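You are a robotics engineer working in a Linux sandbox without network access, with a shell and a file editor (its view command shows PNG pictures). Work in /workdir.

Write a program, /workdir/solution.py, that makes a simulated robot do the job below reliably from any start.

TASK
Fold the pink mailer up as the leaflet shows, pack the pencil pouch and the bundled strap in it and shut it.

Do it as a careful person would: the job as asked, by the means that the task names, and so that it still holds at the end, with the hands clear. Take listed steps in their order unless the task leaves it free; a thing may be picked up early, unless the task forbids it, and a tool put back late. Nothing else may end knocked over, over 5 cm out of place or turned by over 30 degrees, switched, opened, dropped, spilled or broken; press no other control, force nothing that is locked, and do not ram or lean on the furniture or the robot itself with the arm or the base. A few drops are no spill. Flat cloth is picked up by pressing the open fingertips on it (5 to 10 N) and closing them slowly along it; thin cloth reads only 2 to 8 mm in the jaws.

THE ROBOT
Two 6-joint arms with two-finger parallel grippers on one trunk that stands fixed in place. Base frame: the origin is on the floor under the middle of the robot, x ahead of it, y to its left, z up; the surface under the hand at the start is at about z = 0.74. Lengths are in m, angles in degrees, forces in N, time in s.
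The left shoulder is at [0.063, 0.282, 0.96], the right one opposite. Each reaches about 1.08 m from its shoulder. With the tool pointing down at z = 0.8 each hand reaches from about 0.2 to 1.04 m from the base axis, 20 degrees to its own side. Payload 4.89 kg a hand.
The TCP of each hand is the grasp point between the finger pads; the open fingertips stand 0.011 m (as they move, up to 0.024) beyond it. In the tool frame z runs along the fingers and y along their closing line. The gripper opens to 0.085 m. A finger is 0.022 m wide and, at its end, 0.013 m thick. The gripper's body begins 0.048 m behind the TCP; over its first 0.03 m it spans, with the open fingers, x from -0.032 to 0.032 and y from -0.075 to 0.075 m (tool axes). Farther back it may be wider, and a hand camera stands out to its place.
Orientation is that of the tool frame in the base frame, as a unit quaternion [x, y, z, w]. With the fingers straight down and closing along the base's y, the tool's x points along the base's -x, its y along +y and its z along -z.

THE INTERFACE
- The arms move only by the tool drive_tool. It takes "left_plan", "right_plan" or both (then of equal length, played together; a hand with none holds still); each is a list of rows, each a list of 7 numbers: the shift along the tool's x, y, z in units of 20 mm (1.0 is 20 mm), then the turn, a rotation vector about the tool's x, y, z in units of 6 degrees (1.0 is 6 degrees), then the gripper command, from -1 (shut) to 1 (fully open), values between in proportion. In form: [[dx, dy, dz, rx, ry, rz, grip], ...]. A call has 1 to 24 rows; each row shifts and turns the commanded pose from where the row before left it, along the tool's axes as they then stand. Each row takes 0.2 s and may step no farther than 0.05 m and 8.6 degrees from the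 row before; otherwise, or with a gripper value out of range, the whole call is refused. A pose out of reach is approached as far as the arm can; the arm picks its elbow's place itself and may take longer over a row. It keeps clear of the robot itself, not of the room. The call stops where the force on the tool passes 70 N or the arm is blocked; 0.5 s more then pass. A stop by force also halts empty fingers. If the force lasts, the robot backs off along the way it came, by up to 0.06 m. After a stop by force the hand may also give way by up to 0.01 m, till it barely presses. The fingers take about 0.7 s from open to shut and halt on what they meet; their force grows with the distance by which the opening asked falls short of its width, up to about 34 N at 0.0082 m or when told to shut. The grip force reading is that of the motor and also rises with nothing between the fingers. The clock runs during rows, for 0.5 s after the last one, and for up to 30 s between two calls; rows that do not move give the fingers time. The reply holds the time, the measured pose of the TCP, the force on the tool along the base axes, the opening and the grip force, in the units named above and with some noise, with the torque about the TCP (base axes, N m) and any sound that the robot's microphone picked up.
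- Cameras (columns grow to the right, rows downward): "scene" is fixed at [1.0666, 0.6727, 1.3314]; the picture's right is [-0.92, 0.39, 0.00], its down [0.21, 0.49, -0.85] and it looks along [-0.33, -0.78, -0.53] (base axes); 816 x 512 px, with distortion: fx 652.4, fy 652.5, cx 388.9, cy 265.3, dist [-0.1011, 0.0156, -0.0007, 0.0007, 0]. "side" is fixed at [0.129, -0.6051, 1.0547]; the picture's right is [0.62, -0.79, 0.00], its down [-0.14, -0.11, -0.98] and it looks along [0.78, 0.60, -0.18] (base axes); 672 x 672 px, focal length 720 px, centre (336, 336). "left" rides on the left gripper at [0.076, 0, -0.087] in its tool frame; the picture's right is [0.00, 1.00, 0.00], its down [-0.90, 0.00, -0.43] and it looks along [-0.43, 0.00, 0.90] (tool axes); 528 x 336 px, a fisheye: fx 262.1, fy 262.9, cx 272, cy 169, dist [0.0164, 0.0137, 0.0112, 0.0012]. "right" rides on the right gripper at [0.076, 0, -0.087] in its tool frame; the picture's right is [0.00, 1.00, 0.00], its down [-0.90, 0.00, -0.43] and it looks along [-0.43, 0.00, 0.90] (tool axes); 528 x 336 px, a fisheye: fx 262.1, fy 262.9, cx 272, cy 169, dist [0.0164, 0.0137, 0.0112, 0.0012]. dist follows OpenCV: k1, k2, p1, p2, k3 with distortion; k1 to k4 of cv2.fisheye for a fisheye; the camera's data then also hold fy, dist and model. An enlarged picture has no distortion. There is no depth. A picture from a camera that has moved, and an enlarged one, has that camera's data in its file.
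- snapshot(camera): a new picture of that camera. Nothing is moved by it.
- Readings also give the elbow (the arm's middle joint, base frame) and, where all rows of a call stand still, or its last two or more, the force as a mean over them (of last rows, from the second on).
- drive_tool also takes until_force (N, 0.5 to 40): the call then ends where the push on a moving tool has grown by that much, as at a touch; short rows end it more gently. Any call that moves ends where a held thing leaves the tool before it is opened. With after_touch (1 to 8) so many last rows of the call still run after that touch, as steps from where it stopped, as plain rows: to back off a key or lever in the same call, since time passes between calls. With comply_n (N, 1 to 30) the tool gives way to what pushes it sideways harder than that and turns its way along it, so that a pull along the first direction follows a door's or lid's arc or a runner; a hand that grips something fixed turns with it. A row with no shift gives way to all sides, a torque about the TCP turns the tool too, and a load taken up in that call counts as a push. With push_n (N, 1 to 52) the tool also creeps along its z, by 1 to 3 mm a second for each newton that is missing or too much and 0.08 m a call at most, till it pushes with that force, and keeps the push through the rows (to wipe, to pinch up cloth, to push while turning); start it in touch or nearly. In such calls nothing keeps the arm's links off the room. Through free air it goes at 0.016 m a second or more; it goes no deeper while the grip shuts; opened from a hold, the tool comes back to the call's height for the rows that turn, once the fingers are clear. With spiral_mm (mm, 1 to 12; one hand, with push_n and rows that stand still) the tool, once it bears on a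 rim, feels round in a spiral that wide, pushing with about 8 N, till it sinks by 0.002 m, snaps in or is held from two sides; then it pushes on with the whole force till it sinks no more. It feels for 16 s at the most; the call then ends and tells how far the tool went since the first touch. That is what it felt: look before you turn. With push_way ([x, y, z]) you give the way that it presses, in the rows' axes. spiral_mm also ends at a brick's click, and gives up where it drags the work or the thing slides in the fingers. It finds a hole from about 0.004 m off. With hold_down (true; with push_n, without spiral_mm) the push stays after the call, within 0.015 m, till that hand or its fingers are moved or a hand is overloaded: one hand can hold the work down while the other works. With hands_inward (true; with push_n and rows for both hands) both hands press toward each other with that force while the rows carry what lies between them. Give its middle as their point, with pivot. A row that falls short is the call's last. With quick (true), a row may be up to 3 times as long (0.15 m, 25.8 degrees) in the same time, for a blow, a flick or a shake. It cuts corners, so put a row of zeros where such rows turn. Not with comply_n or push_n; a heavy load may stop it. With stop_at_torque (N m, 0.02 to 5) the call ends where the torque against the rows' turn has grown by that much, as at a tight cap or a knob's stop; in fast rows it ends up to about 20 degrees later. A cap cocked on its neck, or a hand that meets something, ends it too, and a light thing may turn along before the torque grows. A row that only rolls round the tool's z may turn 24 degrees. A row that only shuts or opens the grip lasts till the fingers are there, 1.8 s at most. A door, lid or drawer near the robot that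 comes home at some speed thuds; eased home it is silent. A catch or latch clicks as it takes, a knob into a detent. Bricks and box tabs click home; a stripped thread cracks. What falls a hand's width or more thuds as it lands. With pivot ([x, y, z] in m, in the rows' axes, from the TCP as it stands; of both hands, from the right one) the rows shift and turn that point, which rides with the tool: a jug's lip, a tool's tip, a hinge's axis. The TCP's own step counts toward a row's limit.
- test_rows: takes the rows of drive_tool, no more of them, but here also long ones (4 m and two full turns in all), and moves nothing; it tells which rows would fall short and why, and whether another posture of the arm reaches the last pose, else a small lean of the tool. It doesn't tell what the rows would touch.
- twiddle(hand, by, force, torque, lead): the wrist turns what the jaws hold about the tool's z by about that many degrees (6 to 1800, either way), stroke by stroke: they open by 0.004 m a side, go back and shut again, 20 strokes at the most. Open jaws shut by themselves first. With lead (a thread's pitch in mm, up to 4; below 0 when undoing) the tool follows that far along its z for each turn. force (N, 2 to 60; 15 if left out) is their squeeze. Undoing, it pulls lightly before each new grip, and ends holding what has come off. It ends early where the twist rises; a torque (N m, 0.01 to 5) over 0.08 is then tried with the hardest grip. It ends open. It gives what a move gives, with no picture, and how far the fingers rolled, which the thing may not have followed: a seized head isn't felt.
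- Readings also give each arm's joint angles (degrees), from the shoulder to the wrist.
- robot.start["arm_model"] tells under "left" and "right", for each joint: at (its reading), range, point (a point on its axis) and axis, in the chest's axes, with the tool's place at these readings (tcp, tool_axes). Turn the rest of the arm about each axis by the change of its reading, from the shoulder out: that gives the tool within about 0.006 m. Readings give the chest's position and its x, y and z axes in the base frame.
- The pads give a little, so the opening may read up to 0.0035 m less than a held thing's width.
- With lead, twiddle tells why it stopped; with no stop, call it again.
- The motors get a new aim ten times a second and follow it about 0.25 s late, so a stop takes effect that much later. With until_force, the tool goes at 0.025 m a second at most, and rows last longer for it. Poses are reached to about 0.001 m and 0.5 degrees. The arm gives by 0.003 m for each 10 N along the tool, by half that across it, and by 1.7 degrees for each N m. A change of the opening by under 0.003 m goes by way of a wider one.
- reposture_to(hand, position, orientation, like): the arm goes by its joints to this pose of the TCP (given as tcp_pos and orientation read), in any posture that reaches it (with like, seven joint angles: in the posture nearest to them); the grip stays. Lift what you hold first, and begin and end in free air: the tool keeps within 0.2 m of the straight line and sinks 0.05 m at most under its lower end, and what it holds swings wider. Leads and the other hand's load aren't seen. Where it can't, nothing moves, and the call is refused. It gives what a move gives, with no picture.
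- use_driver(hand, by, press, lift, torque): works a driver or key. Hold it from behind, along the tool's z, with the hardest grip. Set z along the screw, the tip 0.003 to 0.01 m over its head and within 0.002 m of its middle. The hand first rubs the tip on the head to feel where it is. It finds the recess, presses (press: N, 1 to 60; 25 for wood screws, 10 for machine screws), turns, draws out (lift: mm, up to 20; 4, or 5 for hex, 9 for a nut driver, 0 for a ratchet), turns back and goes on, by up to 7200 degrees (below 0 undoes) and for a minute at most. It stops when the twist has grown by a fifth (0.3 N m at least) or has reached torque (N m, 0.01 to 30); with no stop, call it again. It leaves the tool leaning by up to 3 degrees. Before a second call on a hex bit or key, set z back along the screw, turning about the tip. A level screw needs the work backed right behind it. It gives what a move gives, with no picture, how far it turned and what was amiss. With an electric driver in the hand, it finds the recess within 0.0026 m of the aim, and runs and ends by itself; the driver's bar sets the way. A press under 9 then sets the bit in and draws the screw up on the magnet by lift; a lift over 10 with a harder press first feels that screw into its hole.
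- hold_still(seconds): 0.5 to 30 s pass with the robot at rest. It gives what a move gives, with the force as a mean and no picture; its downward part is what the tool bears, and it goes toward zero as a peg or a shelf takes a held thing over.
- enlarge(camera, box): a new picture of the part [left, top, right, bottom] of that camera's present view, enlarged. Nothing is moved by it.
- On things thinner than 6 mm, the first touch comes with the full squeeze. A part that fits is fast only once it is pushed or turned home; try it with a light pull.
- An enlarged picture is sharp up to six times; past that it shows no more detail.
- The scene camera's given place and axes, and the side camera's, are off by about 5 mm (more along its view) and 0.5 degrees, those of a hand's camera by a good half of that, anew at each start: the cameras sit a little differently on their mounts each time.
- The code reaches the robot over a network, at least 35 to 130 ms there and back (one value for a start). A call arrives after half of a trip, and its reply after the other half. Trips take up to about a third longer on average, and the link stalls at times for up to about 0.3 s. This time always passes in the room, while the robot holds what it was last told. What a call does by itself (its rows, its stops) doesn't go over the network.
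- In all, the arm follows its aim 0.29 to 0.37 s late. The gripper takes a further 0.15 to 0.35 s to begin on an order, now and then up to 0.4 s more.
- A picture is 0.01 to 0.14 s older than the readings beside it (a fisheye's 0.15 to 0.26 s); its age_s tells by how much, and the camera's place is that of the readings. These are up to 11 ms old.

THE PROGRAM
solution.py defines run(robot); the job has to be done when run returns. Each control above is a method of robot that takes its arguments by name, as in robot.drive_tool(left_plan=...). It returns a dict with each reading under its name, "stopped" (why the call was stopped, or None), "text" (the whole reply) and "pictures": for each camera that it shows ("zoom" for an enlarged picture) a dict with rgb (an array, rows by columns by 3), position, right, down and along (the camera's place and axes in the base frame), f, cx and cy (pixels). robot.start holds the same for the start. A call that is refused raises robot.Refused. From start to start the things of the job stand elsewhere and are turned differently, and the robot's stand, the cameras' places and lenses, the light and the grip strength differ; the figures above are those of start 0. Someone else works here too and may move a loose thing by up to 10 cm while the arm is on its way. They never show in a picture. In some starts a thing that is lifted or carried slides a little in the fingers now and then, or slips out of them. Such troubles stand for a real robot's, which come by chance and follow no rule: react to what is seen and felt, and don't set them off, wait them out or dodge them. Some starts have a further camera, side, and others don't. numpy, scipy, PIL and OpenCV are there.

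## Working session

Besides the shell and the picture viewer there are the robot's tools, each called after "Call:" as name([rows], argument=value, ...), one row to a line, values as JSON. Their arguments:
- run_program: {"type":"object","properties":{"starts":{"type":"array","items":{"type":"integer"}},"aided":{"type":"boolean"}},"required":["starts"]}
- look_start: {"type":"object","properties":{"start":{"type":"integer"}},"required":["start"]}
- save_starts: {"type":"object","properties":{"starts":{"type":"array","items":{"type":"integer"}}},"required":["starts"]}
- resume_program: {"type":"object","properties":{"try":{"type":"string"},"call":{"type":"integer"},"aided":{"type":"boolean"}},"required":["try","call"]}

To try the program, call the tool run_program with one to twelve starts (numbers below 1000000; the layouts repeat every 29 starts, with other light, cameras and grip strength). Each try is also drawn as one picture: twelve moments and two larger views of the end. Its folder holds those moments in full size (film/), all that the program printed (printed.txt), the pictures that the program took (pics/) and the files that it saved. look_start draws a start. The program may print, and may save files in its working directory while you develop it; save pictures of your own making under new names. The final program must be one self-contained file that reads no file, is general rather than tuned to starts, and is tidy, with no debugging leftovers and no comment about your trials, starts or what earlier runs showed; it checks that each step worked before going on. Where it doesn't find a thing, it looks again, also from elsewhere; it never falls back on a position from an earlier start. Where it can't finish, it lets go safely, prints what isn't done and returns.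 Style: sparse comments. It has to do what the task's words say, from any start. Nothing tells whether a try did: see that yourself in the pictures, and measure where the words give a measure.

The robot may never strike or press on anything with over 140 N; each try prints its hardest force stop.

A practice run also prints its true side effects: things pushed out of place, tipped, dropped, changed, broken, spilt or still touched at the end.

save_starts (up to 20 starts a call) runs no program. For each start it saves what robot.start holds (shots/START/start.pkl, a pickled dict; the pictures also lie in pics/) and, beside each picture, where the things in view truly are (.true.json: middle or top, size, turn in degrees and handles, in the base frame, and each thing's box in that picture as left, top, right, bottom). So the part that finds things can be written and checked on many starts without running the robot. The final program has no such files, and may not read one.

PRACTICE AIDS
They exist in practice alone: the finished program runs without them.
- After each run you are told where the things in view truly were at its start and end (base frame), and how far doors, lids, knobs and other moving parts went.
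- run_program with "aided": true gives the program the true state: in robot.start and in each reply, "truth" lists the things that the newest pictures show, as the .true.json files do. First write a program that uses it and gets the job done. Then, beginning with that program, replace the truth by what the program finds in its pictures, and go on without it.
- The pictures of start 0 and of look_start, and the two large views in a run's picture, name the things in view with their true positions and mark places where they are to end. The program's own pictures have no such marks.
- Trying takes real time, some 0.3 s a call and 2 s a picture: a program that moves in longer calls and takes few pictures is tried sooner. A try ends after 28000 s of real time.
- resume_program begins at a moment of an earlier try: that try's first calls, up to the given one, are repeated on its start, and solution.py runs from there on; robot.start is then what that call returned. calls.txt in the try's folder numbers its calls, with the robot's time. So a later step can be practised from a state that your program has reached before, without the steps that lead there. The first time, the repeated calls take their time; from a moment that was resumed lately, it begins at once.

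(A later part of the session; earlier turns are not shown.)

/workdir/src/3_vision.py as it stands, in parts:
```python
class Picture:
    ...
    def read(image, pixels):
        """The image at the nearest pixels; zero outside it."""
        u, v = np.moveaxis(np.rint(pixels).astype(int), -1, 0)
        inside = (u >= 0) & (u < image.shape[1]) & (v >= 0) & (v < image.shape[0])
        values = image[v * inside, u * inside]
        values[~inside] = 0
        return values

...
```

```bash
cd /workdir; sed -n 1140,1446p solution.py
```

```text
            self.right_ears()
        if self.ears_stand_out('left'):
            self.fold_ears('left')
        self.hold_front('right')
        self.nudge_back('left')
        self.clasp_ears('left')
        self.roll_side('right', 215, 8)
        self.release('left', 50, 60)
        self.expect({'left front ear': 73, 'left back ear': 71})
        self.check_side('right')

    def second_side(self):
        if self.ears_stand_out('left'):
            self.fold_ears('left')
        self.hold_front('right')
        self.roll_side('left', 92, 12)
        self.release('right', 50, 60)
        self.check_side('left')

    def sight(self, item):
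        """Finds the item on the bench, looking from several places if need be."""
        for x, apart in (720, 230), (800, 180), (620, 300):
            item.frame = item.find(self.overview(x, apart), self.bench.out(vec(320, 260, 0)), 420)
            if item.frame:
                return self.stand_by(*SIDE)
        raise Trouble('the %s is not to be seen' % item.name)

    def passage(self, item, hand, azimuth, lean):
        """The grasp across the item with the camera that way, and the way round the lid to the front of the mailer."""
        k, middle = SIDE[hand], self.mailer.frame.into(item.frame.o)
        middle[2] = 4 + 11 * np.sin(np.radians(lean))
        grasp, R = Pose.of_tip(middle, tool(azimuth, azimuth, lean), item.width), tool(OUTWARD[hand], OUTWARD[hand], lean)
        behind, beside = (Pose.of_tip(vec(200 * k, y, 45), R, item.width) for y in (np.clip(middle[1], -25, 215), -25))
        frame = self.mailer.frame
        turning = [frame.into(pose) for pose in self.across(hand, frame.out(grasp.raised(45)), frame.out(behind))]
        return [grasp, grasp.raised(45), *turning, beside, beside.raised(95)]

    def plan(self, item):
        """The hand, camera azimuth and lean with which the item can be taken, or None."""
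        frame = self.mailer.frame
        hand = 'left' if frame.into(item.frame.o)[0] < 0 else 'right'
        ends = sorted((item.frame.yaw + by for by in (0, 180)), key=lambda end: heading(end) @ self.bench.R[:, 1])
        for lean in 0, 12, 22:
            for end in ends[:1 if lean else 2]:
                try:
                    path = self.passage(item, hand, end - frame.yaw, lean)
                except Trouble:
                    continue
                if self.reaches(hand, path[0].back(90), *path) and self.clearance(path[0].back(90), *path) > 8:
                    return hand, end - frame.yaw, lean
        return None

    def draw_near(self, item):
        """The shut fingers press on the item and slide it toward a free spot beside the lid."""
        middle = self.mailer.frame.into(item.frame.o) * (1, 1, 0)
        hand = 'left' if middle[0] < 0 else 'right'
        way = vec(205 * SIDE[hand], 170, 0) - middle
        way *= min(1, 110 / np.linalg.norm(way))
        azimuth = 270 + 25 * SIDE[hand]
        press = Pose.of_paddle(middle + item.height * UP, tool(azimuth, azimuth, 28), -UP)
        if self.clearance(press.raised(120), press, press.shifted(way)) < 5:
            press = Pose.of_tip(middle + item.height * UP, tool(OUTWARD[hand]))
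        self.fetch(hand, press.raised(100))
        if self.spot(item, hand):
            self.pin(hand, press, 8, 100)
            self.push(hand, 8, -UP, self.at(hand).shifted(way), step=6)
            self.lift(hand, 100)
            self.spot(item, hand)

    def fetch(self, hand, pose):
        """Goes to a pose behind the mailer, round the lid."""
        if self.stands(hand).tip()[1] < 100 < pose.tip()[1]:
            self.travel({hand: Pose.of_tip(vec(240 * SIDE[hand], 150, 130), tool(OUTWARD[hand]))}, 130)
        self.travel({hand: pose}, pose.tip()[2])

    def spot(self, item, hand):
        """Looks at the item from close by. Tells whether it is still where it was."""
        before, item.frame = item.frame, item.find(self.look(hand), item.frame.o, 130)
        if item.frame is None:
            self.sight(item)
            return False
        return np.linalg.norm((item.frame.o - before.o)[:2]) < 8 and abs(item.frame.R[:, 0] @ before.R[:, 1]) < .12

    def pick(self, item):
        """Brings the item beside the mailer. Returns the hand, its lean and how far the item has slid in it."""
        for _ in range(10):
            if np.all(np.abs(self.mailer.frame.into(item.frame.o)[:2]) < (95, 60)):
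                raise Trouble('the %s lies across the mailer' % item.name)
            plan = self.plan(item)
            if plan is None:
                self.draw_near(item)
                continue
            hand, azimuth, lean = plan
            self.fetch(hand, self.passage(item, *plan)[0].jaws(FULL).back(90))
            if self.spot(item, hand):
                break
        else:
            raise Trouble('the %s cannot be taken' % item.name)
        azimuth += (item.frame.yaw - self.mailer.frame.yaw - azimuth + 90) % 180 - 90
        grasp, *path = self.passage(item, hand, azimuth, lean)
        around = grasp.jaws(item.width + 24)
        self.go(hand, around.back(60), around.back(28))
        if self.go(hand, around, step=5, until_force=8):
            raise Trouble('a finger has met the %s' % item.name)
        self.pinch(hand, grasp.jaws(item.width - 12), item.width)
        self.go(hand, *(pose.jaws(item.width - 12) for pose in path), step=20, swing=6)
        self.feel(hand, item.width)
        x, y, z = self.pose(hand).tip()
        held = Frame(x, y, self.mailer.frame.yaw + OUTWARD[hand], z - grasp.tip()[2])
        return hand, lean, item.slid(*self.look(hand), held)

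    def packed(self, item, floor, hand):
        """Looks into the mailer. Tells whether the item lies there."""
        over = Pose.of_tip(vec(0, -30, 115), turn(ACROSS, 8) @ tool(OUTWARD[hand]), FULL)
        self.go(hand, over)
        pictures = self.look(hand)
        self.go(hand, over.shifted(200 * SIDE[hand] * ACROSS))
        self.inspect(SIDE)
        return item.find(pictures, self.mailer.frame.o, 50, BENCH + floor, PINK) is not None

    def pack(self, item, floor):
        if item.frame is None:
            hand = self.nearer_hand()
            self.travel({hand: Pose.of_tip(vec(200 * SIDE[hand], -30, 115), tool(OUTWARD[hand]), FULL)}, 115)
            if self.packed(item, floor, hand):
                return
            self.sight(item)
        try:
            hand, lean, slid = self.pick(item)
        finally:
            item.frame = None
        angle = np.radians(lean)
        low = 70 - 43 * np.cos(angle) + 13 * np.sin(angle)
        x, y = -SIDE[hand] * slid, min(0, self.mailer.point('lid', 35, 0, CARD / 2)[1] - 66)
        R = turn(ACROSS, 8) @ tool(OUTWARD[hand], OUTWARD[hand], lean)
        over, near, inside = (Pose.of_tip(vec(x, *at), R, item.width).jaws(item.width - 12)
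                              for at in ((y - 8, 95), (y, low + 12), (y, low)))
        self.go(hand, over, step=20)
        self.feel(hand, item.width)
        self.go(hand, near, step=12)
        self.go(hand, inside, step=3, until_force=4)
        self.grip(hand, item.width + 7)
        self.go(hand, self.at(hand).shifted(vec(0, -10, 70)))
        if not self.packed(item, floor, hand):
            raise Trouble('the %s is not in the mailer' % item.name)

    def slope(self):
        """How far the lid has come from flat open."""
        return self.mailer.angle['back'] + self.mailer.angle['lid']

    def lid(self, slope=None):
        """The mailer with its lid at that slope, and the turn from an upright lid to that."""
        slope = self.slope() if slope is None else slope
        return self.mailer.folded({'lid': slope - self.mailer.angle['back']}), turn(ACROSS, slope - 90)

    def fold_tuck(self, hand):
        k, (mailer, tilt) = SIDE[hand], self.lid()

        def sweep(angle):
            return mailer.pushing('tuck', angle, 42, 10 * k, tilt @ from_side(hand, 20))

        behind = sweep(0).shifted(20 * tilt @ BACK)
        self.travel({hand: behind}, 250, behind)
        self.go(hand, *map(sweep, (*range(0, 106, 15), 117)), step=10)
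        self.go(hand, sweep(100), sweep(80), sweep(62), sweep(62).back(50))
        self.expect({'tuck': 60})

    def fold_wing(self, hand):
        k, (mailer, tilt) = SIDE[hand], self.lid()

        def sweep(angle):
            R = tilt @ turn(UP, -k * np.interp(angle, (90, 150), (0, 30))) @ from_side(hand, 60)
            return mailer.pushing(hand + ' wing', angle, 38, 165.6, R)

        self.approach(hand, sweep(0).shifted(20 * tilt @ BACK), 60, 200)
        self.go(hand, *map(sweep, (*range(0, 151, 15), 160, 170, 174)), step=10)
        self.go(hand, sweep(140), sweep(120), sweep(100), sweep(80), sweep(80).back(60))
        self.expect({hand + ' wing': 90})

    def first_flaps(self):
        holder = self.closer = self.closer or self.nearer_hand()
        hand, (mailer, tilt) = OTHER[holder], self.lid()
        pinch = Pose.of_tip(mailer.point('lid', 65, 60 * SIDE[holder], 0), tilt @ from_side(holder, 60))
        self.approach(holder, pinch.jaws(60), 110, 150)
        self.pinch(holder, pinch, CARD)
        self.inspect([hand])
        self.fold_tuck(hand)
        self.fold_wing(hand)
        self.release(holder, 60, 110)
        self.inspect(SIDE, 'back', 'tuck', hand + ' wing')
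        self.require('tuck', 45)
        self.require(hand + ' wing', 75)

    def nearer_hand(self):
        return 'left' if self.mailer.frame.o[1] > -45 else 'right'

    def second_wing(self):
        hand, holder = self.closer, OTHER[self.closer]
        pinch = Pose.of_tip(vec(87.4 * SIDE[holder], -8, 43), from_front(42))
        self.approach(holder, pinch.jaws(28), 70, 120)
        self.pinch(holder, pinch, 10)
        self.go(holder, pinch.turned(pinch.tip() * (1, 1, 0), BACK, 1.5 * SIDE[holder]))
        self.stand_by(hand)
        self.fold_wing(hand)
        self.go(holder, pinch)
        self.release(holder, 28, 90)
        self.inspect(SIDE, hand + ' wing', 'lid', 'back')
        self.require(hand + ' wing', 75)

    def reopen(self, hand, to):
        """The shut fingers get under the tuck flap from the side and swing the lid back."""
        def under(slope):
            return Pose.of_tip(self.lid(slope)[0].point('lid', 108, 62 * SIDE[hand], 0), from_side(hand, 72))

        slopes = np.linspace(min(self.slope() + 34, 172), to, 10)
        self.approach(hand, under(slopes[0]), 80, 100)
        self.go(hand, *map(under, (*slopes, 105, 125)), under(125).back(80), step=10)
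        self.expect({'lid': 12})
        self.inspect([hand], 'lid', 'tuck')

    def tuck_in(self, hand):
        """The jaws take the ridge of lid and tuck flap between them and steer the flap in behind the front wall."""
        holder, aside, gap = OTHER[hand], 22 * SIDE[hand], 32

        def on_lid(slope, out, lean):
            return Pose.of_finger(self.lid(slope)[0].point('lid', out, aside), tool(OUTWARD[hand], 270, lean), gap, BACK)

        def astride(slope, tuck):
            mailer, lean = self.lid(slope)[0].folded({'tuck': tuck}), np.interp(slope, (92, 158), (0, 26))
            lid, flap = ([mailer.point(name, out, aside) for out in (0, 1)] for name in ('lid', 'tuck'))
            span = flap[0] - lid[0] + gap * turn(ACROSS, lean) @ BACK
            return on_lid(slope, np.linalg.solve(np.c_[lid[1] - lid[0], flap[0] - flap[1]][1:], span[1:])[0], lean)

        def steer(*stations, step=8):
            self.go(hand, *(astride(*at) for at in stations), step=step)
            if self.gap(hand) > gap + 6 or self.resisted(hand, 12):
                raise Trouble('a flap catches on a wall')

        outward = tool(OUTWARD[holder], OUTWARD[holder], 25)
        self.pin(holder, Pose.of_tip(vec(86 * SIDE[holder], 0, 64), outward, x=-11), 20, 120)
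        for to in 84, 76, 68:
            if self.slope() > 104:
                self.reopen(hand, to)
        catch = astride(self.slope(), 108)
        self.approach(hand, catch.back(45).shifted(5 * BACK), 30, 240)
        self.go(hand, catch.back(8).shifted(3 * BACK), catch, step=5)
        steer((100, 110), (110, 111), (122, 112))
        steer((132, 113), (142, 113))
        steer((150, 113), (158, 108), (163, 100), step=5)
        self.go(hand, on_lid(168, 76, 5), on_lid(178, 76, -10), on_lid(183, 76, -10), step=5, swing=5)
        self.lift(hand, 90)
        self.lift(holder, 80)
        self.expect({'back': 89, 'lid': 90, 'tuck': 90, 'left wing': 90, 'right wing': 90})
        self.stand_by(holder)

    def shut(self):
        """At last the fingers press on the lid and draw it forward, which sets the tuck flap hard against the front wall."""
        hand = self.closer
        if self.slope() < 162:
            self.tuck_in(hand)
        self.pin(hand, Pose.of_tip(vec(0, -22, 59), tool(OUTWARD[hand])), 12, 110)
        self.push(hand, 14, -UP, self.at(hand).shifted(-8 * BACK), step=2)
        self.rebase(hand)
        self.go(hand, self.at(hand).shifted(14 * UP), step=3)
        self.lift(hand, 70)
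        pictures = self.inspect(SIDE, 'lid')
        self.expect({'lid': lid_fold(self.mailer, pictures)})
        self.require('lid', 178 - self.mailer.angle['back'])

    def recover(self, unsure):
        """Finds the mailer anew, from above if need be, and draws it back to its place if it has been shifted."""
        self.stand_by(*SIDE, height=250)
        try:
            self.inspect(SIDE, *unsure)
        except Trouble:
            self.mailer = locate(self.mailer, self.overview(680, 230), (640, 0, -80), (230, 330, 100))
            self.inspect(SIDE, *unsure)
        if self.place and not self.closer and self.mailer.frame.apart(self.place) > 40:
            hand = self.nearer_hand()
            self.draw(hand, self.place, 0)
            self.release(hand, 60, 60)
            self.inspect(SIDE, 'front', *unsure)

    def attempt(self, step, unsure):
        for tried in range(TRIES):
            try:
                if tried and self.bench:
                    self.recover(unsure)
                return step()
            except Trouble as trouble:
                if tried == TRIES - 1:
                    raise
                print('Trying again, as %s.' % trouble)
                self.let_go()


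def run(robot):
    job = Job(robot)
    steps = job.steps()
    for done, (_, step, unsure) in enumerate(steps):
        try:
            job.attempt(step, unsure)
        except (Trouble, robot.Refused) as trouble:
            job.let_go()
            print('Stopped, as %s. Not done: %s.' % (trouble, ', '.join(name for name, *_ in steps[done:])))
            return
    print('The mailer is folded, packed and shut.')
```

```bash
cd /workdir; sed -n 695,730p solution.py; python - <<'E'
import glob
from PIL import Image,ImageDraw
def mont(run,out,sel):
    fs=[f for f in sorted(glob.glob(f'runs/{run}/pics/*_[lr]*.png'))]
    print(run,len(fs))
    fs=fs[sel]
    W,H=220,140;C=9
    M=Image.new('RGB',(C*W,H*((len(fs)+C-1)//C)));D=ImageDraw.Draw(M)
    for i,f in enumerate(fs):
        M.paste(Image.open(f).resize((W,H)),(i%C*W,i//C*H));D.text((i%C*W+3,i//C*H+3),f.split('/')[-1],fill=(255,255,0))
    M.save(out)
mont('079_start164','tmp/m.png',slice(None))
mont('079_start150','tmp/m2.png',slice(-14,None))
E
```

```text
        for _ in range(14):
            left = self.stands(hand).p[2] - depth
            if left < .7 or self.resisted(hand, 34):
                break
            self.go(hand, self.at(hand).shifted(-UP * np.clip(left, 1, 3)), step=3)
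        self.go(hand, self.at(hand).shifted(.35 * self.force(hand) @ self.mailer.frame.R))

    def pinch(self, hand, pose, thickness):
        self.go(hand, pose, step=3)
        self.go(hand, pose)
        self.feel(hand, thickness)

    def feel(self, hand, thickness):
        if not thickness - 2.2 - .04 * thickness < self.gap(hand) < thickness + 4:
            raise Trouble('the %s hand does not hold what it should' % hand)

    def holds_card(self, hand):
        return 1.5 < self.gap(hand) < 7

    def release(self, hand, gap, by):
        self.grip(hand, gap)
        self.go(hand, self.at(hand).back(by))

    def stand_by(self, *hands, nearer=0, height=150):
        """The hands go to their own sides, from where their cameras see the mailer."""
        yaw = self.mailer.frame.yaw
        poses = {hand: Pose.of_tip(vec(SIDE[hand] * (220 - nearer), -30 - nearer, 170), from_side(hand, 50)) for hand in hands}
        self.travel({hand: pose.turned(0 * UP, UP, np.clip(yaw, -110, -70) - yaw) for hand, pose in poses.items()}, height)

    def let_go(self):
        """Each hand puts down what it carries, opens a little, draws back and rises."""
        for hand in sorted(SIDE, key=lambda hand: -self.pose(hand).p[2]):
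            if self.gap(hand) > max(30, self.aim[hand].gap + 8) and not self.resisted(hand, 4):
                self.move({hand: [self.aim[hand].shifted(UP * (BENCH - self.aim[hand].tip()[2]))]}, until_force=4)
            self.rebase(hand, min(FULL, self.gap(hand) + 25))
            here = self.aim[hand]
079_start164 61
079_start150 53
```

View /workdir/tmp/m.png

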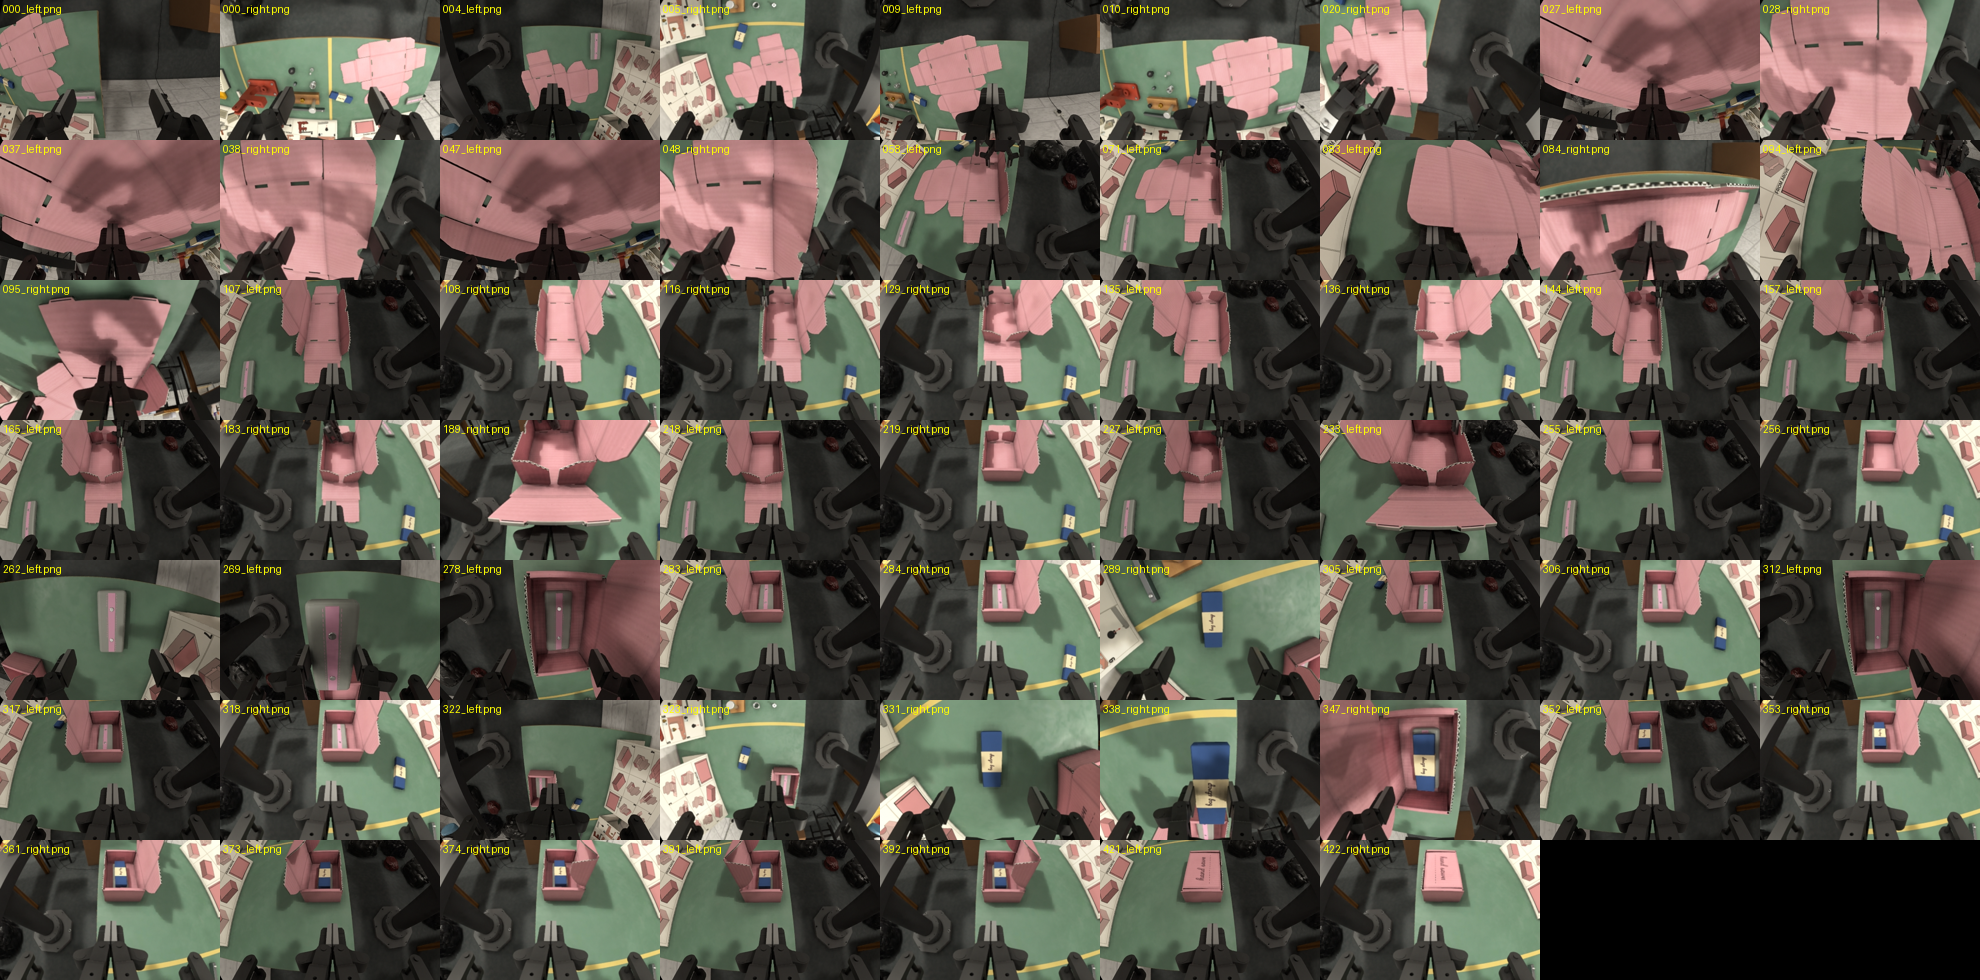

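View /workdir/tmp/m2.png

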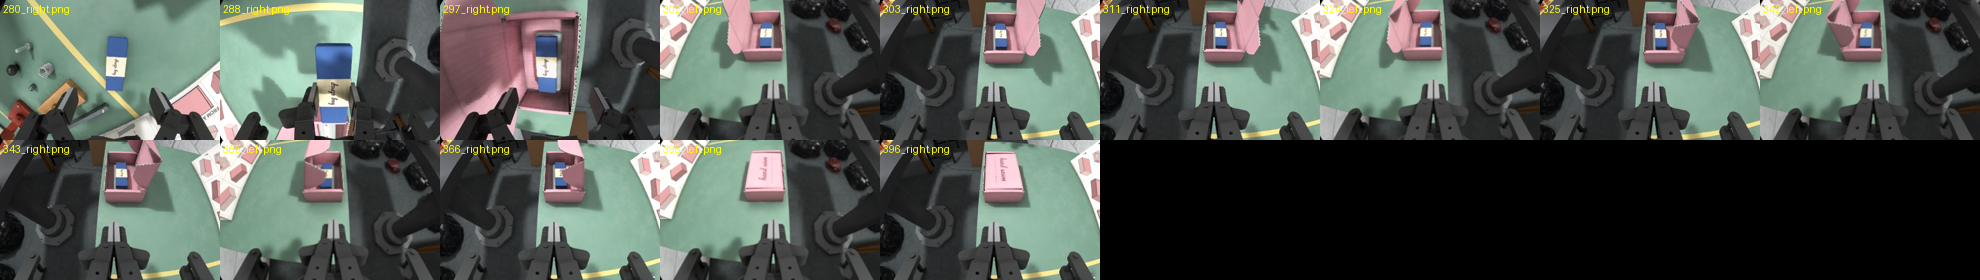

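```bash
cd /workdir; python - <<'E'
import json,glob
L=open('runs/079_start164/calls.txt').read().split('\n')
snaps=[i for i,l in enumerate(L) if 'snapshot' in l]
fs=sorted(glob.glob('runs/079_start164/pics/*_[lr]*.png'))[2:]
m=dict(zip(snaps,fs))
on=False
for i,l in enumerate(L):
    f=m.get(i,'').split('/')[-1]
    if f.startswith('284'): on=True
    if on: print(l,f)
    if f.startswith('306'): on=False
    if f.startswith('331'): on=True; print('--',l,f)
    if f.startswith('338'): break
E
ls runs/079_start164/film
```

```text
244 493.9 s snapshot 284_right.png
245 500.7 s drive_tool 
246 501.8 s drive_tool 
247 503.6 s drive_tool 
248 504.7 s hold_still 
249 504.9 s snapshot 289_right.png
250 506.9 s drive_tool 
251 508.9 s drive_tool 
252 510.6 s drive_tool 
253 511.9 s drive_tool 
254 513.4 s drive_tool 
255 514.8 s drive_tool 
256 516.2 s drive_tool 
257 517.7 s drive_tool 
258 519.1 s drive_tool 
259 521.0 s drive_tool 
260 526.6 s drive_tool 
261 528.0 s drive_tool 
262 529.9 s drive_tool 
263 531.0 s hold_still 
264 531.1 s snapshot 305_left.png
265 531.3 s snapshot 306_right.png
-- 288 584.8 s snapshot 331_right.png
289 586.9 s drive_tool 
290 588.9 s drive_tool 
291 590.4 s drive_tool 
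292 592.4 s drive_tool 
293 598.4 s drive_tool 
294 599.6 s hold_still 
295 599.7 s snapshot 338_right.png
00_0s.png
01_34s.png
02_73s.png
03_102s.png
04_138s.png
05_176s.png
06_247s.png
07_313s.png
08_387s.png
09_480s.png
10_675s.png
11_774s.png
```

```bash
cd /workdir; python -c "
import random
random.seed(5)
print([29*random.randrange(100,30000)+l for l in (0,4,6,7,9,11,12,13,15,17,18,20,23,24,26,27,28)])"
```

```text
[594819, 245634, 707780, 343599, 758533, 659007, 802558, 705989, 622500, 506589, 30468, 801464, 445376, 740278, 239566, 619612, 52199]
```

Call:
run_program(starts=[594819,245634,707780,343599,758533,659007,802558,705989,622500,506589,30468,801464])

```text
start 594819: the program ran to its end; ended at 661 s after 331 calls; force stops 0; side effects: none; picture: runs/080_start594819/film.png
truly, at the start (base frame, m): pink mailer middle [0.734, -0.047, 0.741], turned -104.0 degrees; pencil pouch middle [0.993, 0.095, 0.749], turned 93.0 degrees; pink mailer inside top [0.738, -0.048, 0.743], turned -104.0 degrees; bundled strap middle [0.949, -0.297, 0.748], turned -100.0 degrees; pivot pin middle [0.715, -0.47, 0.763], turned -90.0 degrees; return spring middle [0.785, -0.47, 0.755], turned -90.0 degrees; ball grip middle [0.715, -0.555, 0.758], turned -90.0 degrees; press ram middle [0.865, -0.47, 0.791], turned -90.0 degrees; pink mailer left inner wall middle [0.78, 0.133, 0.741], turned to 0.0 degrees (shut 90.0, open 0.0); pink mailer left front ear middle [0.682, 0.081, 0.741], turned to -0.0 degrees (shut 90.0, open 0.0); pink mailer left wall top middle [0.772, 0.102, 0.741], turned to 0.0 degrees (shut 90.0, open 0.0); upper die middle [0.785, -0.555, 0.752], turned -90.0 degrees; pink mailer right inner wall middle [0.688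, -0.227, 0.741], turned to 0.0 degrees (shut 90.0, open 0.0); pink mailer left outer wall middle [0.764, 0.07, 0.741], turned to -0.0 degrees (shut 90.0, open 0.0); lower die middle [0.865, -0.528, 0.762], turned -90.0 degrees; pink mailer right wall top middle [0.696, -0.195, 0.741], turned to 0.0 degrees (shut 90.0, open 0.0)
truly, at the end (base frame, m): pink mailer middle [0.664, -0.033, 0.741], turned -88.0 degrees; pencil pouch middle [0.655, -0.027, 0.752], turned 92.0 degrees; pink mailer inside top [0.668, -0.033, 0.743], turned -88.0 degrees; bundled strap middle [0.656, -0.035, 0.769], turned -88.0 degrees; pink mailer right wall top middle [0.667, -0.121, 0.8], turned to 90.8 degrees (shut 90.0, open 0.0); pink mailer left wall top middle [0.66, 0.054, 0.8], turned to 92.1 degrees (shut 90.0, open 0.0); pink mailer right outer wall middle [0.667, -0.124, 0.771], turned to 89.5 degrees (shut 90.0, open 0.0); pink mailer right front ear middle [0.634, -0.122, 0.771], turned to 89.4 degrees (shut 90.0, open 0.0); pink mailer left outer wall middle [0.66, 0.058, 0.771], turned to 89.5 degrees (shut 90.0, open 0.0); pink mailer left front ear middle [0.628, 0.053, 0.771], turned to 89.4 degrees (shut 90.0, open 0.0); pink mailer right lid wing middle [0.667, -0.113, 0.777], turned to 89.7 degrees (shut 90.0, open 0.0); pink mailer right inner wall middle [0.667, -0.117, 0.771], turned to 88.5 degrees (shut 90.0, open 0.0); pink mailer left lid wing middle [0.661, 0.046, 0.777], turned to 89.0 degrees (shut 90.0, open 0.0); pink mailer left inner wall middle [0.66, 0.05, 0.771], turned to 87.3 degrees (shut 90.0, open 0.0); pink mailer right back ear middle [0.697, -0.12, 0.769], turned to 89.5 degrees (shut 90.0, open 0.0); pink mailer left back ear middle [0.69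, 0.055, 0.769], turned to 89.5 degrees (shut 90.0, open 0.0)
truly, parts that move: pink mailer left inner wall turns from 90 (shut) to 0 (open) degrees: 0 at the start, 0 to 107.1 on the way, 87.3 at the end; pink mailer left front ear turns from 90 (shut) to 0 (open) degrees: -0 at the start, -1 to 152.5 on the way, 89.4 at the end; pink mailer left wall top turns from 90 (shut) to 0 (open) degrees: 0 at the start, 0 to 93.9 on the way, 92.1 at the end; pink mailer right inner wall turns from 90 (shut) to 0 (open) degrees: 0 at the start, 0 to 109.4 on the way, 88.5 at the end; pink mailer left outer wall turns from 90 (shut) to 0 (open) degrees: -0 at the start, -0.1 to 90.4 on the way, 89.5 at the end; pink mailer right wall top turns from 90 (shut) to 0 (open) degrees: 0 at the start, 0 to 93.8 on the way, 90.8 at the end; pink mailer right outer wall turns from 90 (shut) to 0 (open) degrees: -0 at the start, -0 to 90.4 on the way, 89.5 at the end; pink mailer right back ear turns from 90 (shut) to 0 (open) degrees: 0 at the start, -28.4 to 147.9 on the way, 89.5 at the end
The mailer is folded, packed and shut.

start 245634: the program ran to its end; ended at 816 s after 399 calls; force stops 0; side effects: none; picture: runs/080_start245634/film.png
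truly, at the start (base frame, m): pink mailer middle [0.708, 0.157, 0.741], turned -88.0 degrees; pencil pouch middle [0.968, 0.32, 0.749], turned -81.0 degrees; pink mailer inside top [0.712, 0.158, 0.743], turned -88.0 degrees; bundled strap middle [0.988, -0.068, 0.748], turned 99.0 degrees; pivot pin middle [0.715, -0.27, 0.763], turned -90.0 degrees; return spring middle [0.785, -0.27, 0.755], turned -90.0 degrees; ball grip middle [0.715, -0.355, 0.758], turned -90.0 degrees; press ram middle [0.865, -0.27, 0.791], turned -90.0 degrees; pink mailer right inner wall middle [0.716, -0.028, 0.741], turned to 0.0 degrees (shut 90.0, open 0.0); upper die middle [0.785, -0.355, 0.752], turned -90.0 degrees; pink mailer right wall top middle [0.715, 0.004, 0.741], turned to 0.0 degrees (shut 90.0, open 0.0); pink mailer left front ear middle [0.622, 0.265, 0.741], turned to -0.0 degrees (shut 90.0, open 0.0); pink mailer right front ear middle [0.631, 0.043, 0.741], turned to -0.0 degrees (shut 90.0, open 0.0); lower die middle [0.865, -0.328, 0.762], turned -90.0 degrees; pink mailer right outer wall middle [0.713, 0.037, 0.741], turned to -0.0 degrees (shut 90.0, open 0.0); pink mailer front wall middle [0.625, 0.154, 0.741], turned to 0.0 degrees (shut 90.0, open 0.0)
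truly, at the end (base frame, m): pink mailer middle [0.665, 0.083, 0.741], turned -89.0 degrees; pencil pouch middle [0.658, 0.086, 0.752], turned -89.0 degrees; pink mailer inside top [0.669, 0.083, 0.743], turned -89.0 degrees; bundled strap middle [0.657, 0.082, 0.769], turned -89.0 degrees; pink mailer left wall top middle [0.664, 0.171, 0.8], turned to 92.0 degrees (shut 90.0, open 0.0); pink mailer right wall top middle [0.667, -0.005, 0.8], turned to 90.7 degrees (shut 90.0, open 0.0); pink mailer left outer wall middle [0.664, 0.174, 0.771], turned to 89.5 degrees (shut 90.0, open 0.0); pink mailer left front ear middle [0.632, 0.17, 0.771], turned to 89.4 degrees (shut 90.0, open 0.0); pink mailer right outer wall middle [0.667, -0.008, 0.771], turned to 89.5 degrees (shut 90.0, open 0.0); pink mailer right front ear middle [0.634, -0.005, 0.771], turned to 89.4 degrees (shut 90.0, open 0.0); pivot pin middle [0.715, -0.27, 0.763], turned -90.0 degrees; pink mailer left lid wing middle [0.665, 0.163, 0.777], turned to 89.0 degrees (shut 90.0, open 0.0); pink mailer left inner wall middle [0.664, 0.167, 0.771], turned to 87.3 degrees (shut 90.0, open 0.0); pink mailer right lid wing middle [0.667, 0.004, 0.777], turned to 90.1 degrees (shut 90.0, open 0.0); pink mailer right inner wall middle [0.667, -0.001, 0.771], turned to 88.6 degrees (shut 90.0, open 0.0); pink mailer left back ear middle [0.694, 0.171, 0.769], turned to 89.5 degrees (shut 90.0, open 0.0)
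truly, parts that move: pink mailer right inner wall turns from 90 (shut) to 0 (open) degrees: 0 at the start, 0 to 109.2 on the way, 88.6 at the end; pink mailer right wall top turns from 90 (shut) to 0 (open) degrees: 0 at the start, 0 to 93.6 on the way, 90.7 at the end; pink mailer left front ear turns from 90 (shut) to 0 (open) degrees: -0 at the start, -1.1 to 149.9 on the way, 89.4 at the end; pink mailer right front ear turns from 90 (shut) to 0 (open) degrees: -0 at the start, -1.1 to 152.2 on the way, 89.4 at the end; pink mailer right outer wall turns from 90 (shut) to 0 (open) degrees: -0 at the start, -0.1 to 90.5 on the way, 89.5 at the end; pink mailer front wall turns from 90 (shut) to 0 (open) degrees: 0 at the start, 0 to 97.3 on the way, 85.9 at the end; pink mailer left outer wall turns from 90 (shut) to 0 (open) degrees: -0 at the start, -0 to 90.4 on the way, 89.5 at the end; pink mailer left back ear turns from 90 (shut) to 0 (open) degrees: 0 at the start, -29.5 to 149.7 on the way, 89.5 at the end
Trying again, as the left hand cannot reach its place.
The mailer is folded, packed and shut.

start 707780: the program ran to its end; ended at 668 s after 322 calls; force stops 0; side effects: none; picture: runs/080_start707780/film.png
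truly, at the start (base frame, m): pink mailer middle [0.696, 0.039, 0.741], turned -106.0 degrees; pencil pouch middle [0.922, 0.199, 0.749], turned -146.0 degrees; pink mailer inside top [0.7, 0.038, 0.743], turned -106.0 degrees; bundled strap middle [0.818, -0.221, 0.748], turned -139.0 degrees; pivot pin middle [0.715, -0.37, 0.763], turned -90.0 degrees; pink mailer left front ear middle [0.647, 0.168, 0.741], turned to -0.0 degrees (shut 90.0, open 0.0); ball grip middle [0.715, -0.455, 0.758], turned -90.0 degrees; return spring middle [0.785, -0.37, 0.755], turned -90.0 degrees; pink mailer left inner wall middle [0.747, 0.217, 0.741], turned to 0.0 degrees (shut 90.0, open 0.0); pink mailer left wall top middle [0.738, 0.186, 0.741], turned to 0.0 degrees (shut 90.0, open 0.0); press ram middle [0.865, -0.37, 0.791], turned -90.0 degrees; pink mailer left outer wall middle [0.729, 0.155, 0.741], turned to -0.0 degrees (shut 90.0, open 0.0); upper die middle [0.785, -0.455, 0.752], turned -90.0 degrees; pink mailer front wall middle [0.616, 0.062, 0.741], turned to 0.0 degrees (shut 90.0, open 0.0); lower die middle [0.865, -0.428, 0.762], turned -90.0 degrees; pink mailer left back ear middle [0.805, 0.123, 0.741], turned to 0.0 degrees (shut 90.0, open 0.0)
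truly, at the end (base frame, m): pink mailer middle [0.667, 0.007, 0.741], turned -85.0 degrees; pencil pouch middle [0.661, 0.01, 0.752], turned 95.0 degrees; pink mailer inside top [0.671, 0.008, 0.743], turned -85.0 degrees; bundled strap middle [0.66, 0.009, 0.769], turned -85.0 degrees; pink mailer right wall top middle [0.674, -0.08, 0.8], turned to 90.7 degrees (shut 90.0, open 0.0); pink mailer left wall top middle [0.66, 0.095, 0.8], turned to 92.1 degrees (shut 90.0, open 0.0); pink mailer right outer wall middle [0.675, -0.083, 0.771], turned to 89.5 degrees (shut 90.0, open 0.0); pink mailer right front ear middle [0.643, -0.083, 0.771], turned to 89.4 degrees (shut 90.0, open 0.0); pink mailer left front ear middle [0.628, 0.092, 0.771], turned to 89.4 degrees (shut 90.0, open 0.0); pink mailer left outer wall middle [0.659, 0.098, 0.771], turned to 89.5 degrees (shut 90.0, open 0.0); pink mailer right lid wing middle [0.674, -0.072, 0.777], turned to 90.2 degrees (shut 90.0, open 0.0); pink mailer right inner wall middle [0.674, -0.076, 0.771], turned to 88.6 degrees (shut 90.0, open 0.0); pink mailer left lid wing middle [0.661, 0.087, 0.777], turned to 89.9 degrees (shut 90.0, open 0.0); pink mailer left inner wall middle [0.66, 0.091, 0.771], turned to 87.2 degrees (shut 90.0, open 0.0); pink mailer right back ear middle [0.704, -0.078, 0.769], turned to 89.5 degrees (shut 90.0, open 0.0); pivot pin middle [0.715, -0.37, 0.763], turned -90.0 degrees
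truly, parts that move: pink mailer left front ear turns from 90 (shut) to 0 (open) degrees: -0 at the start, -1.3 to 155.5 on the way, 89.4 at the end; pink mailer left inner wall turns from 90 (shut) to 0 (open) degrees: 0 at the start, 0 to 103.2 on the way, 87.2 at the end; pink mailer left wall top turns from 90 (shut) to 0 (open) degrees: 0 at the start, 0 to 94.5 on the way, 92.1 at the end; pink mailer left outer wall turns from 90 (shut) to 0 (open) degrees: -0 at the start, -0.1 to 90.4 on the way, 89.5 at the end; pink mailer front wall turns from 90 (shut) to 0 (open) degrees: 0 at the start, 0 to 96.2 on the way, 86.5 at the end; pink mailer left back ear turns from 90 (shut) to 0 (open) degrees: 0 at the start, -27.2 to 148.2 on the way, 89.5 at the end; pink mailer right inner wall turns from 90 (shut) to 0 (open) degrees: 0 at the start, 0 to 107.8 on the way, 88.6 at the end; pink mailer right wall top turns from 90 (shut) to 0 (open) degrees: 0 at the start, 0 to 93.7 on the way, 90.7 at the end
The mailer is folded, packed and shut.

start 343599: the program ran to its end; ended at 698 s after 333 calls; force stops 0; side effects: none; picture: runs/080_start343599/film.png
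truly, at the start (base frame, m): pink mailer middle [0.736, 0.051, 0.741], turned -123.0 degrees; pencil pouch middle [0.969, 0.155, 0.749], turned 41.0 degrees; pink mailer inside top [0.739, 0.049, 0.743], turned -123.0 degrees; bundled strap middle [0.888, -0.235, 0.748], turned 152.0 degrees; pink mailer right inner wall middle [0.635, -0.104, 0.741], turned to 0.0 degrees (shut 90.0, open 0.0); pink mailer right back ear middle [0.744, -0.087, 0.741], turned to 0.0 degrees (shut 90.0, open 0.0); pink mailer right wall top middle [0.652, -0.077, 0.741], turned to 0.0 degrees (shut 90.0, open 0.0); pink mailer right lid wing middle [0.82, -0.124, 0.741], turned to 0.0 degrees (shut 90.0, open 0.0); pink mailer right outer wall middle [0.67, -0.05, 0.741], turned to -0.0 degrees (shut 90.0, open 0.0); pivot pin middle [0.715, -0.42, 0.763], turned -90.0 degrees; return spring middle [0.785, -0.42, 0.755], turned -90.0 degrees; press ram middle [0.865, -0.42, 0.791], turned -90.0 degrees; pink mailer right front ear middle [0.606, 0.003, 0.741], turned to -0.0 degrees (shut 90.0, open 0.0); pink mailer back wall middle [0.806, 0.006, 0.741], turned to -0.0 degrees (shut 90.0, open 0.0); pink mailer lid middle [0.875, -0.039, 0.741], turned to -0.0 degrees (shut 90.0, open 0.0); pink mailer front wall middle [0.666, 0.097, 0.741], turned to 0.0 degrees (shut 90.0, open 0.0)
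truly, at the end (base frame, m): pink mailer middle [0.668, -0.016, 0.741], turned -85.0 degrees; pencil pouch middle [0.662, -0.022, 0.752], turned -85.0 degrees; pink mailer inside top [0.672, -0.016, 0.743], turned -85.0 degrees; bundled strap middle [0.662, -0.016, 0.769], turned -84.0 degrees; pink mailer left wall top middle [0.66, 0.071, 0.8], turned to 92.1 degrees (shut 90.0, open 0.0); pink mailer right wall top middle [0.675, -0.104, 0.8], turned to 90.9 degrees (shut 90.0, open 0.0); pink mailer left outer wall middle [0.66, 0.074, 0.771], turned to 89.5 degrees (shut 90.0, open 0.0); pink mailer right outer wall middle [0.675, -0.107, 0.771], turned to 89.5 degrees (shut 90.0, open 0.0); pink mailer left front ear middle [0.628, 0.068, 0.771], turned to 89.4 degrees (shut 90.0, open 0.0); pink mailer right front ear middle [0.643, -0.106, 0.771], turned to 89.4 degrees (shut 90.0, open 0.0); pink mailer left lid wing middle [0.662, 0.063, 0.777], turned to 89.3 degrees (shut 90.0, open 0.0); pink mailer right lid wing middle [0.675, -0.096, 0.777], turned to 90.1 degrees (shut 90.0, open 0.0); pink mailer left inner wall middle [0.661, 0.067, 0.771], turned to 87.2 degrees (shut 90.0, open 0.0); pink mailer right inner wall middle [0.675, -0.1, 0.771], turned to 88.4 degrees (shut 90.0, open 0.0); pink mailer right back ear middle [0.705, -0.101, 0.769], turned to 89.5 degrees (shut 90.0, open 0.0); pink mailer left back ear middle [0.69, 0.073, 0.769], turned to 89.5 degrees (shut 90.0, open 0.0)
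truly, parts that move: pink mailer right inner wall turns from 90 (shut) to 0 (open) degrees: 0 at the start, 0 to 108.7 on the way, 88.4 at the end; pink mailer right back ear turns from 90 (shut) to 0 (open) degrees: 0 at the start, -27.3 to 151.8 on the way, 89.5 at the end; pink mailer right wall top turns from 90 (shut) to 0 (open) degrees: 0 at the start, 0 to 93.7 on the way, 90.9 at the end; pink mailer right lid wing turns from 90 (shut) to 0 (open) degrees: 0 at the start, 0 to 172 on the way, 90.1 at the end; pink mailer right outer wall turns from 90 (shut) to 0 (open) degrees: -0 at the start, -0 to 90.4 on the way, 89.5 at the end; pink mailer right front ear turns from 90 (shut) to 0 (open) degrees: -0 at the start, -1.4 to 150.6 on the way, 89.4 at the end; pink mailer back wall turns from 90 (shut) to 0 (open) degrees: -0 at the start, -0 to 149.8 on the way, 91.3 at the end; pink mailer lid turns from 90 (shut) to 0 (open) degrees: -0 at the start, -5.3 to 95.4 on the way, 91.2 at the end
The mailer is folded, packed and shut.

start 758533: the program ran to its end; ended at 664 s after 327 calls; force stops 0; side effects: none; picture: runs/080_start758533/film.png
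truly, at the start (base frame, m): pink mailer middle [0.725, 0.025, 0.741], turned -90.0 degrees; pencil pouch middle [0.868, 0.305, 0.749], turned -35.0 degrees; pink mailer inside top [0.729, 0.025, 0.743], turned -90.0 degrees; bundled strap middle [0.895, -0.174, 0.748], turned -8.0 degrees; pink mailer left front ear middle [0.642, 0.136, 0.741], turned to -0.0 degrees (shut 90.0, open 0.0); pink mailer left inner wall middle [0.724, 0.211, 0.741], turned to 0.0 degrees (shut 90.0, open 0.0); pink mailer left wall top middle [0.724, 0.178, 0.741], turned to 0.0 degrees (shut 90.0, open 0.0); pink mailer left outer wall middle [0.724, 0.146, 0.741], turned to -0.0 degrees (shut 90.0, open 0.0); pink mailer front wall middle [0.642, 0.025, 0.741], turned to 0.0 degrees (shut 90.0, open 0.0); pink mailer left back ear middle [0.807, 0.137, 0.741], turned to 0.0 degrees (shut 90.0, open 0.0)
truly, at the end (base frame, m): pink mailer middle [0.666, 0.101, 0.741], turned -94.0 degrees; pencil pouch middle [0.659, 0.102, 0.752], turned -94.0 degrees; pink mailer inside top [0.67, 0.101, 0.743], turned -94.0 degrees; bundled strap middle [0.659, 0.102, 0.769], turned 85.0 degrees; pink mailer right wall top middle [0.66, 0.014, 0.8], turned to 90.6 degrees (shut 90.0, open 0.0); pink mailer left wall top middle [0.672, 0.189, 0.8], turned to 92.6 degrees (shut 90.0, open 0.0); pink mailer right outer wall middle [0.66, 0.01, 0.771], turned to 89.5 degrees (shut 90.0, open 0.0); pink mailer right front ear middle [0.628, 0.016, 0.771], turned to 89.4 degrees (shut 90.0, open 0.0); pink mailer left outer wall middle [0.673, 0.192, 0.771], turned to 89.5 degrees (shut 90.0, open 0.0); pink mailer left front ear middle [0.641, 0.191, 0.771], turned to 89.4 degrees (shut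 90.0, open 0.0); pink mailer right lid wing middle [0.661, 0.022, 0.777], turned to 90.1 degrees (shut 90.0, open 0.0); pink mailer right inner wall middle [0.66, 0.018, 0.771], turned to 88.7 degrees (shut 90.0, open 0.0); pink mailer left lid wing middle [0.673, 0.181, 0.777], turned to 89.0 degrees (shut 90.0, open 0.0); pink mailer left inner wall middle [0.672, 0.185, 0.771], turned to 86.7 degrees (shut 90.0, open 0.0); pink mailer right back ear middle [0.689, 0.012, 0.769], turned to 89.5 degrees (shut 90.0, open 0.0); pink mailer left back ear middle [0.702, 0.187, 0.769], turned to 89.5 degrees (shut 90.0, open 0.0)
truly, parts that move: pink mailer left front ear turns from 90 (shut) to 0 (open) degrees: -0 at the start, -1.1 to 155.6 on the way, 89.4 at the end; pink mailer left inner wall turns from 90 (shut) to 0 (open) degrees: 0 at the start, 0 to 108.9 on the way, 86.7 at the end; pink mailer left wall top turns from 90 (shut) to 0 (open) degrees: 0 at the start, 0 to 94.4 on the way, 92.6 at the end; pink mailer left outer wall turns from 90 (shut) to 0 (open) degrees: -0 at the start, -0 to 90.4 on the way, 89.5 at the end; pink mailer front wall turns from 90 (shut) to 0 (open) degrees: 0 at the start, 0 to 94.5 on the way, 86.6 at the end; pink mailer left back ear turns from 90 (shut) to 0 (open) degrees: 0 at the start, -28.6 to 150.5 on the way, 89.5 at the end; pink mailer right inner wall turns from 90 (shut) to 0 (open) degrees: 0 at the start, 0 to 109.8 on the way, 88.7 at the end; pink mailer right wall top turns from 90 (shut) to 0 (open) degrees: 0 at the start, 0 to 93.7 on the way, 90.6 at the end
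The mailer is folded, packed and shut.

start 659007: the program ran to its end; ended at 697 s after 329 calls; force stops 0; side effects: none; picture: runs/080_start659007/film.png
truly, at the start (base frame, m): pink mailer middle [0.742, 0.163, 0.741], turned -114.0 degrees; pencil pouch middle [0.961, 0.32, 0.749], turned 58.0 degrees; pink mailer inside top [0.746, 0.162, 0.743], turned -114.0 degrees; bundled strap middle [0.883, -0.152, 0.748], turned 6.0 degrees; pink mailer left front ear middle [0.713, 0.298, 0.741], turned to -0.0 degrees (shut 90.0, open 0.0); pink mailer right inner wall middle [0.666, -0.006, 0.741], turned to 0.0 degrees (shut 90.0, open 0.0); pivot pin middle [0.715, -0.27, 0.763], turned -90.0 degrees; pink mailer left inner wall middle [0.819, 0.333, 0.741], turned to 0.0 degrees (shut 90.0, open 0.0); pink mailer left wall top middle [0.805, 0.303, 0.741], turned to 0.0 degrees (shut 90.0, open 0.0); pink mailer right wall top middle [0.679, 0.024, 0.741], turned to 0.0 degrees (shut 90.0, open 0.0); pink mailer left outer wall middle [0.792, 0.273, 0.741], turned to -0.0 degrees (shut 90.0, open 0.0); pink mailer front wall middle [0.666, 0.198, 0.741], turned to 0.0 degrees (shut 90.0, open 0.0); pink mailer right outer wall middle [0.693, 0.054, 0.741], turned to -0.0 degrees (shut 90.0, open 0.0); pink mailer right front ear middle [0.622, 0.096, 0.741], turned to -0.0 degrees (shut 90.0, open 0.0); ball grip middle [0.715, -0.355, 0.758], turned -90.0 degrees; return spring middle [0.785, -0.27, 0.755], turned -90.0 degrees
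truly, at the end (base frame, m): pink mailer middle [0.669, 0.107, 0.741], turned -90.0 degrees; pencil pouch middle [0.663, 0.108, 0.752], turned -90.0 degrees; pink mailer inside top [0.673, 0.107, 0.743], turned -90.0 degrees; bundled strap middle [0.662, 0.108, 0.769], turned 90.0 degrees; pink mailer right wall top middle [0.669, 0.019, 0.8], turned to 90.9 degrees (shut 90.0, open 0.0); pink mailer left wall top middle [0.669, 0.195, 0.8], turned to 93.2 degrees (shut 90.0, open 0.0); pink mailer left outer wall middle [0.669, 0.198, 0.771], turned to 89.5 degrees (shut 90.0, open 0.0); pink mailer right outer wall middle [0.669, 0.016, 0.771], turned to 89.5 degrees (shut 90.0, open 0.0); pink mailer left front ear middle [0.637, 0.195, 0.771], turned to 89.4 degrees (shut 90.0, open 0.0); pink mailer right front ear middle [0.637, 0.019, 0.771], turned to 89.4 degrees (shut 90.0, open 0.0); pink mailer left lid wing middle [0.669, 0.187, 0.777], turned to 89.0 degrees (shut 90.0, open 0.0); pink mailer right lid wing middle [0.67, 0.027, 0.777], turned to 89.5 degrees (shut 90.0, open 0.0); pink mailer right inner wall middle [0.669, 0.023, 0.771], turned to 88.4 degrees (shut 90.0, open 0.0); pink mailer left inner wall middle [0.669, 0.191, 0.771], turned to 86.1 degrees (shut 90.0, open 0.0); pink mailer right back ear middle [0.699, 0.019, 0.769], turned to 89.5 degrees (shut 90.0, open 0.0); pink mailer left back ear middle [0.698, 0.195, 0.769], turned to 89.5 degrees (shut 90.0, open 0.0)
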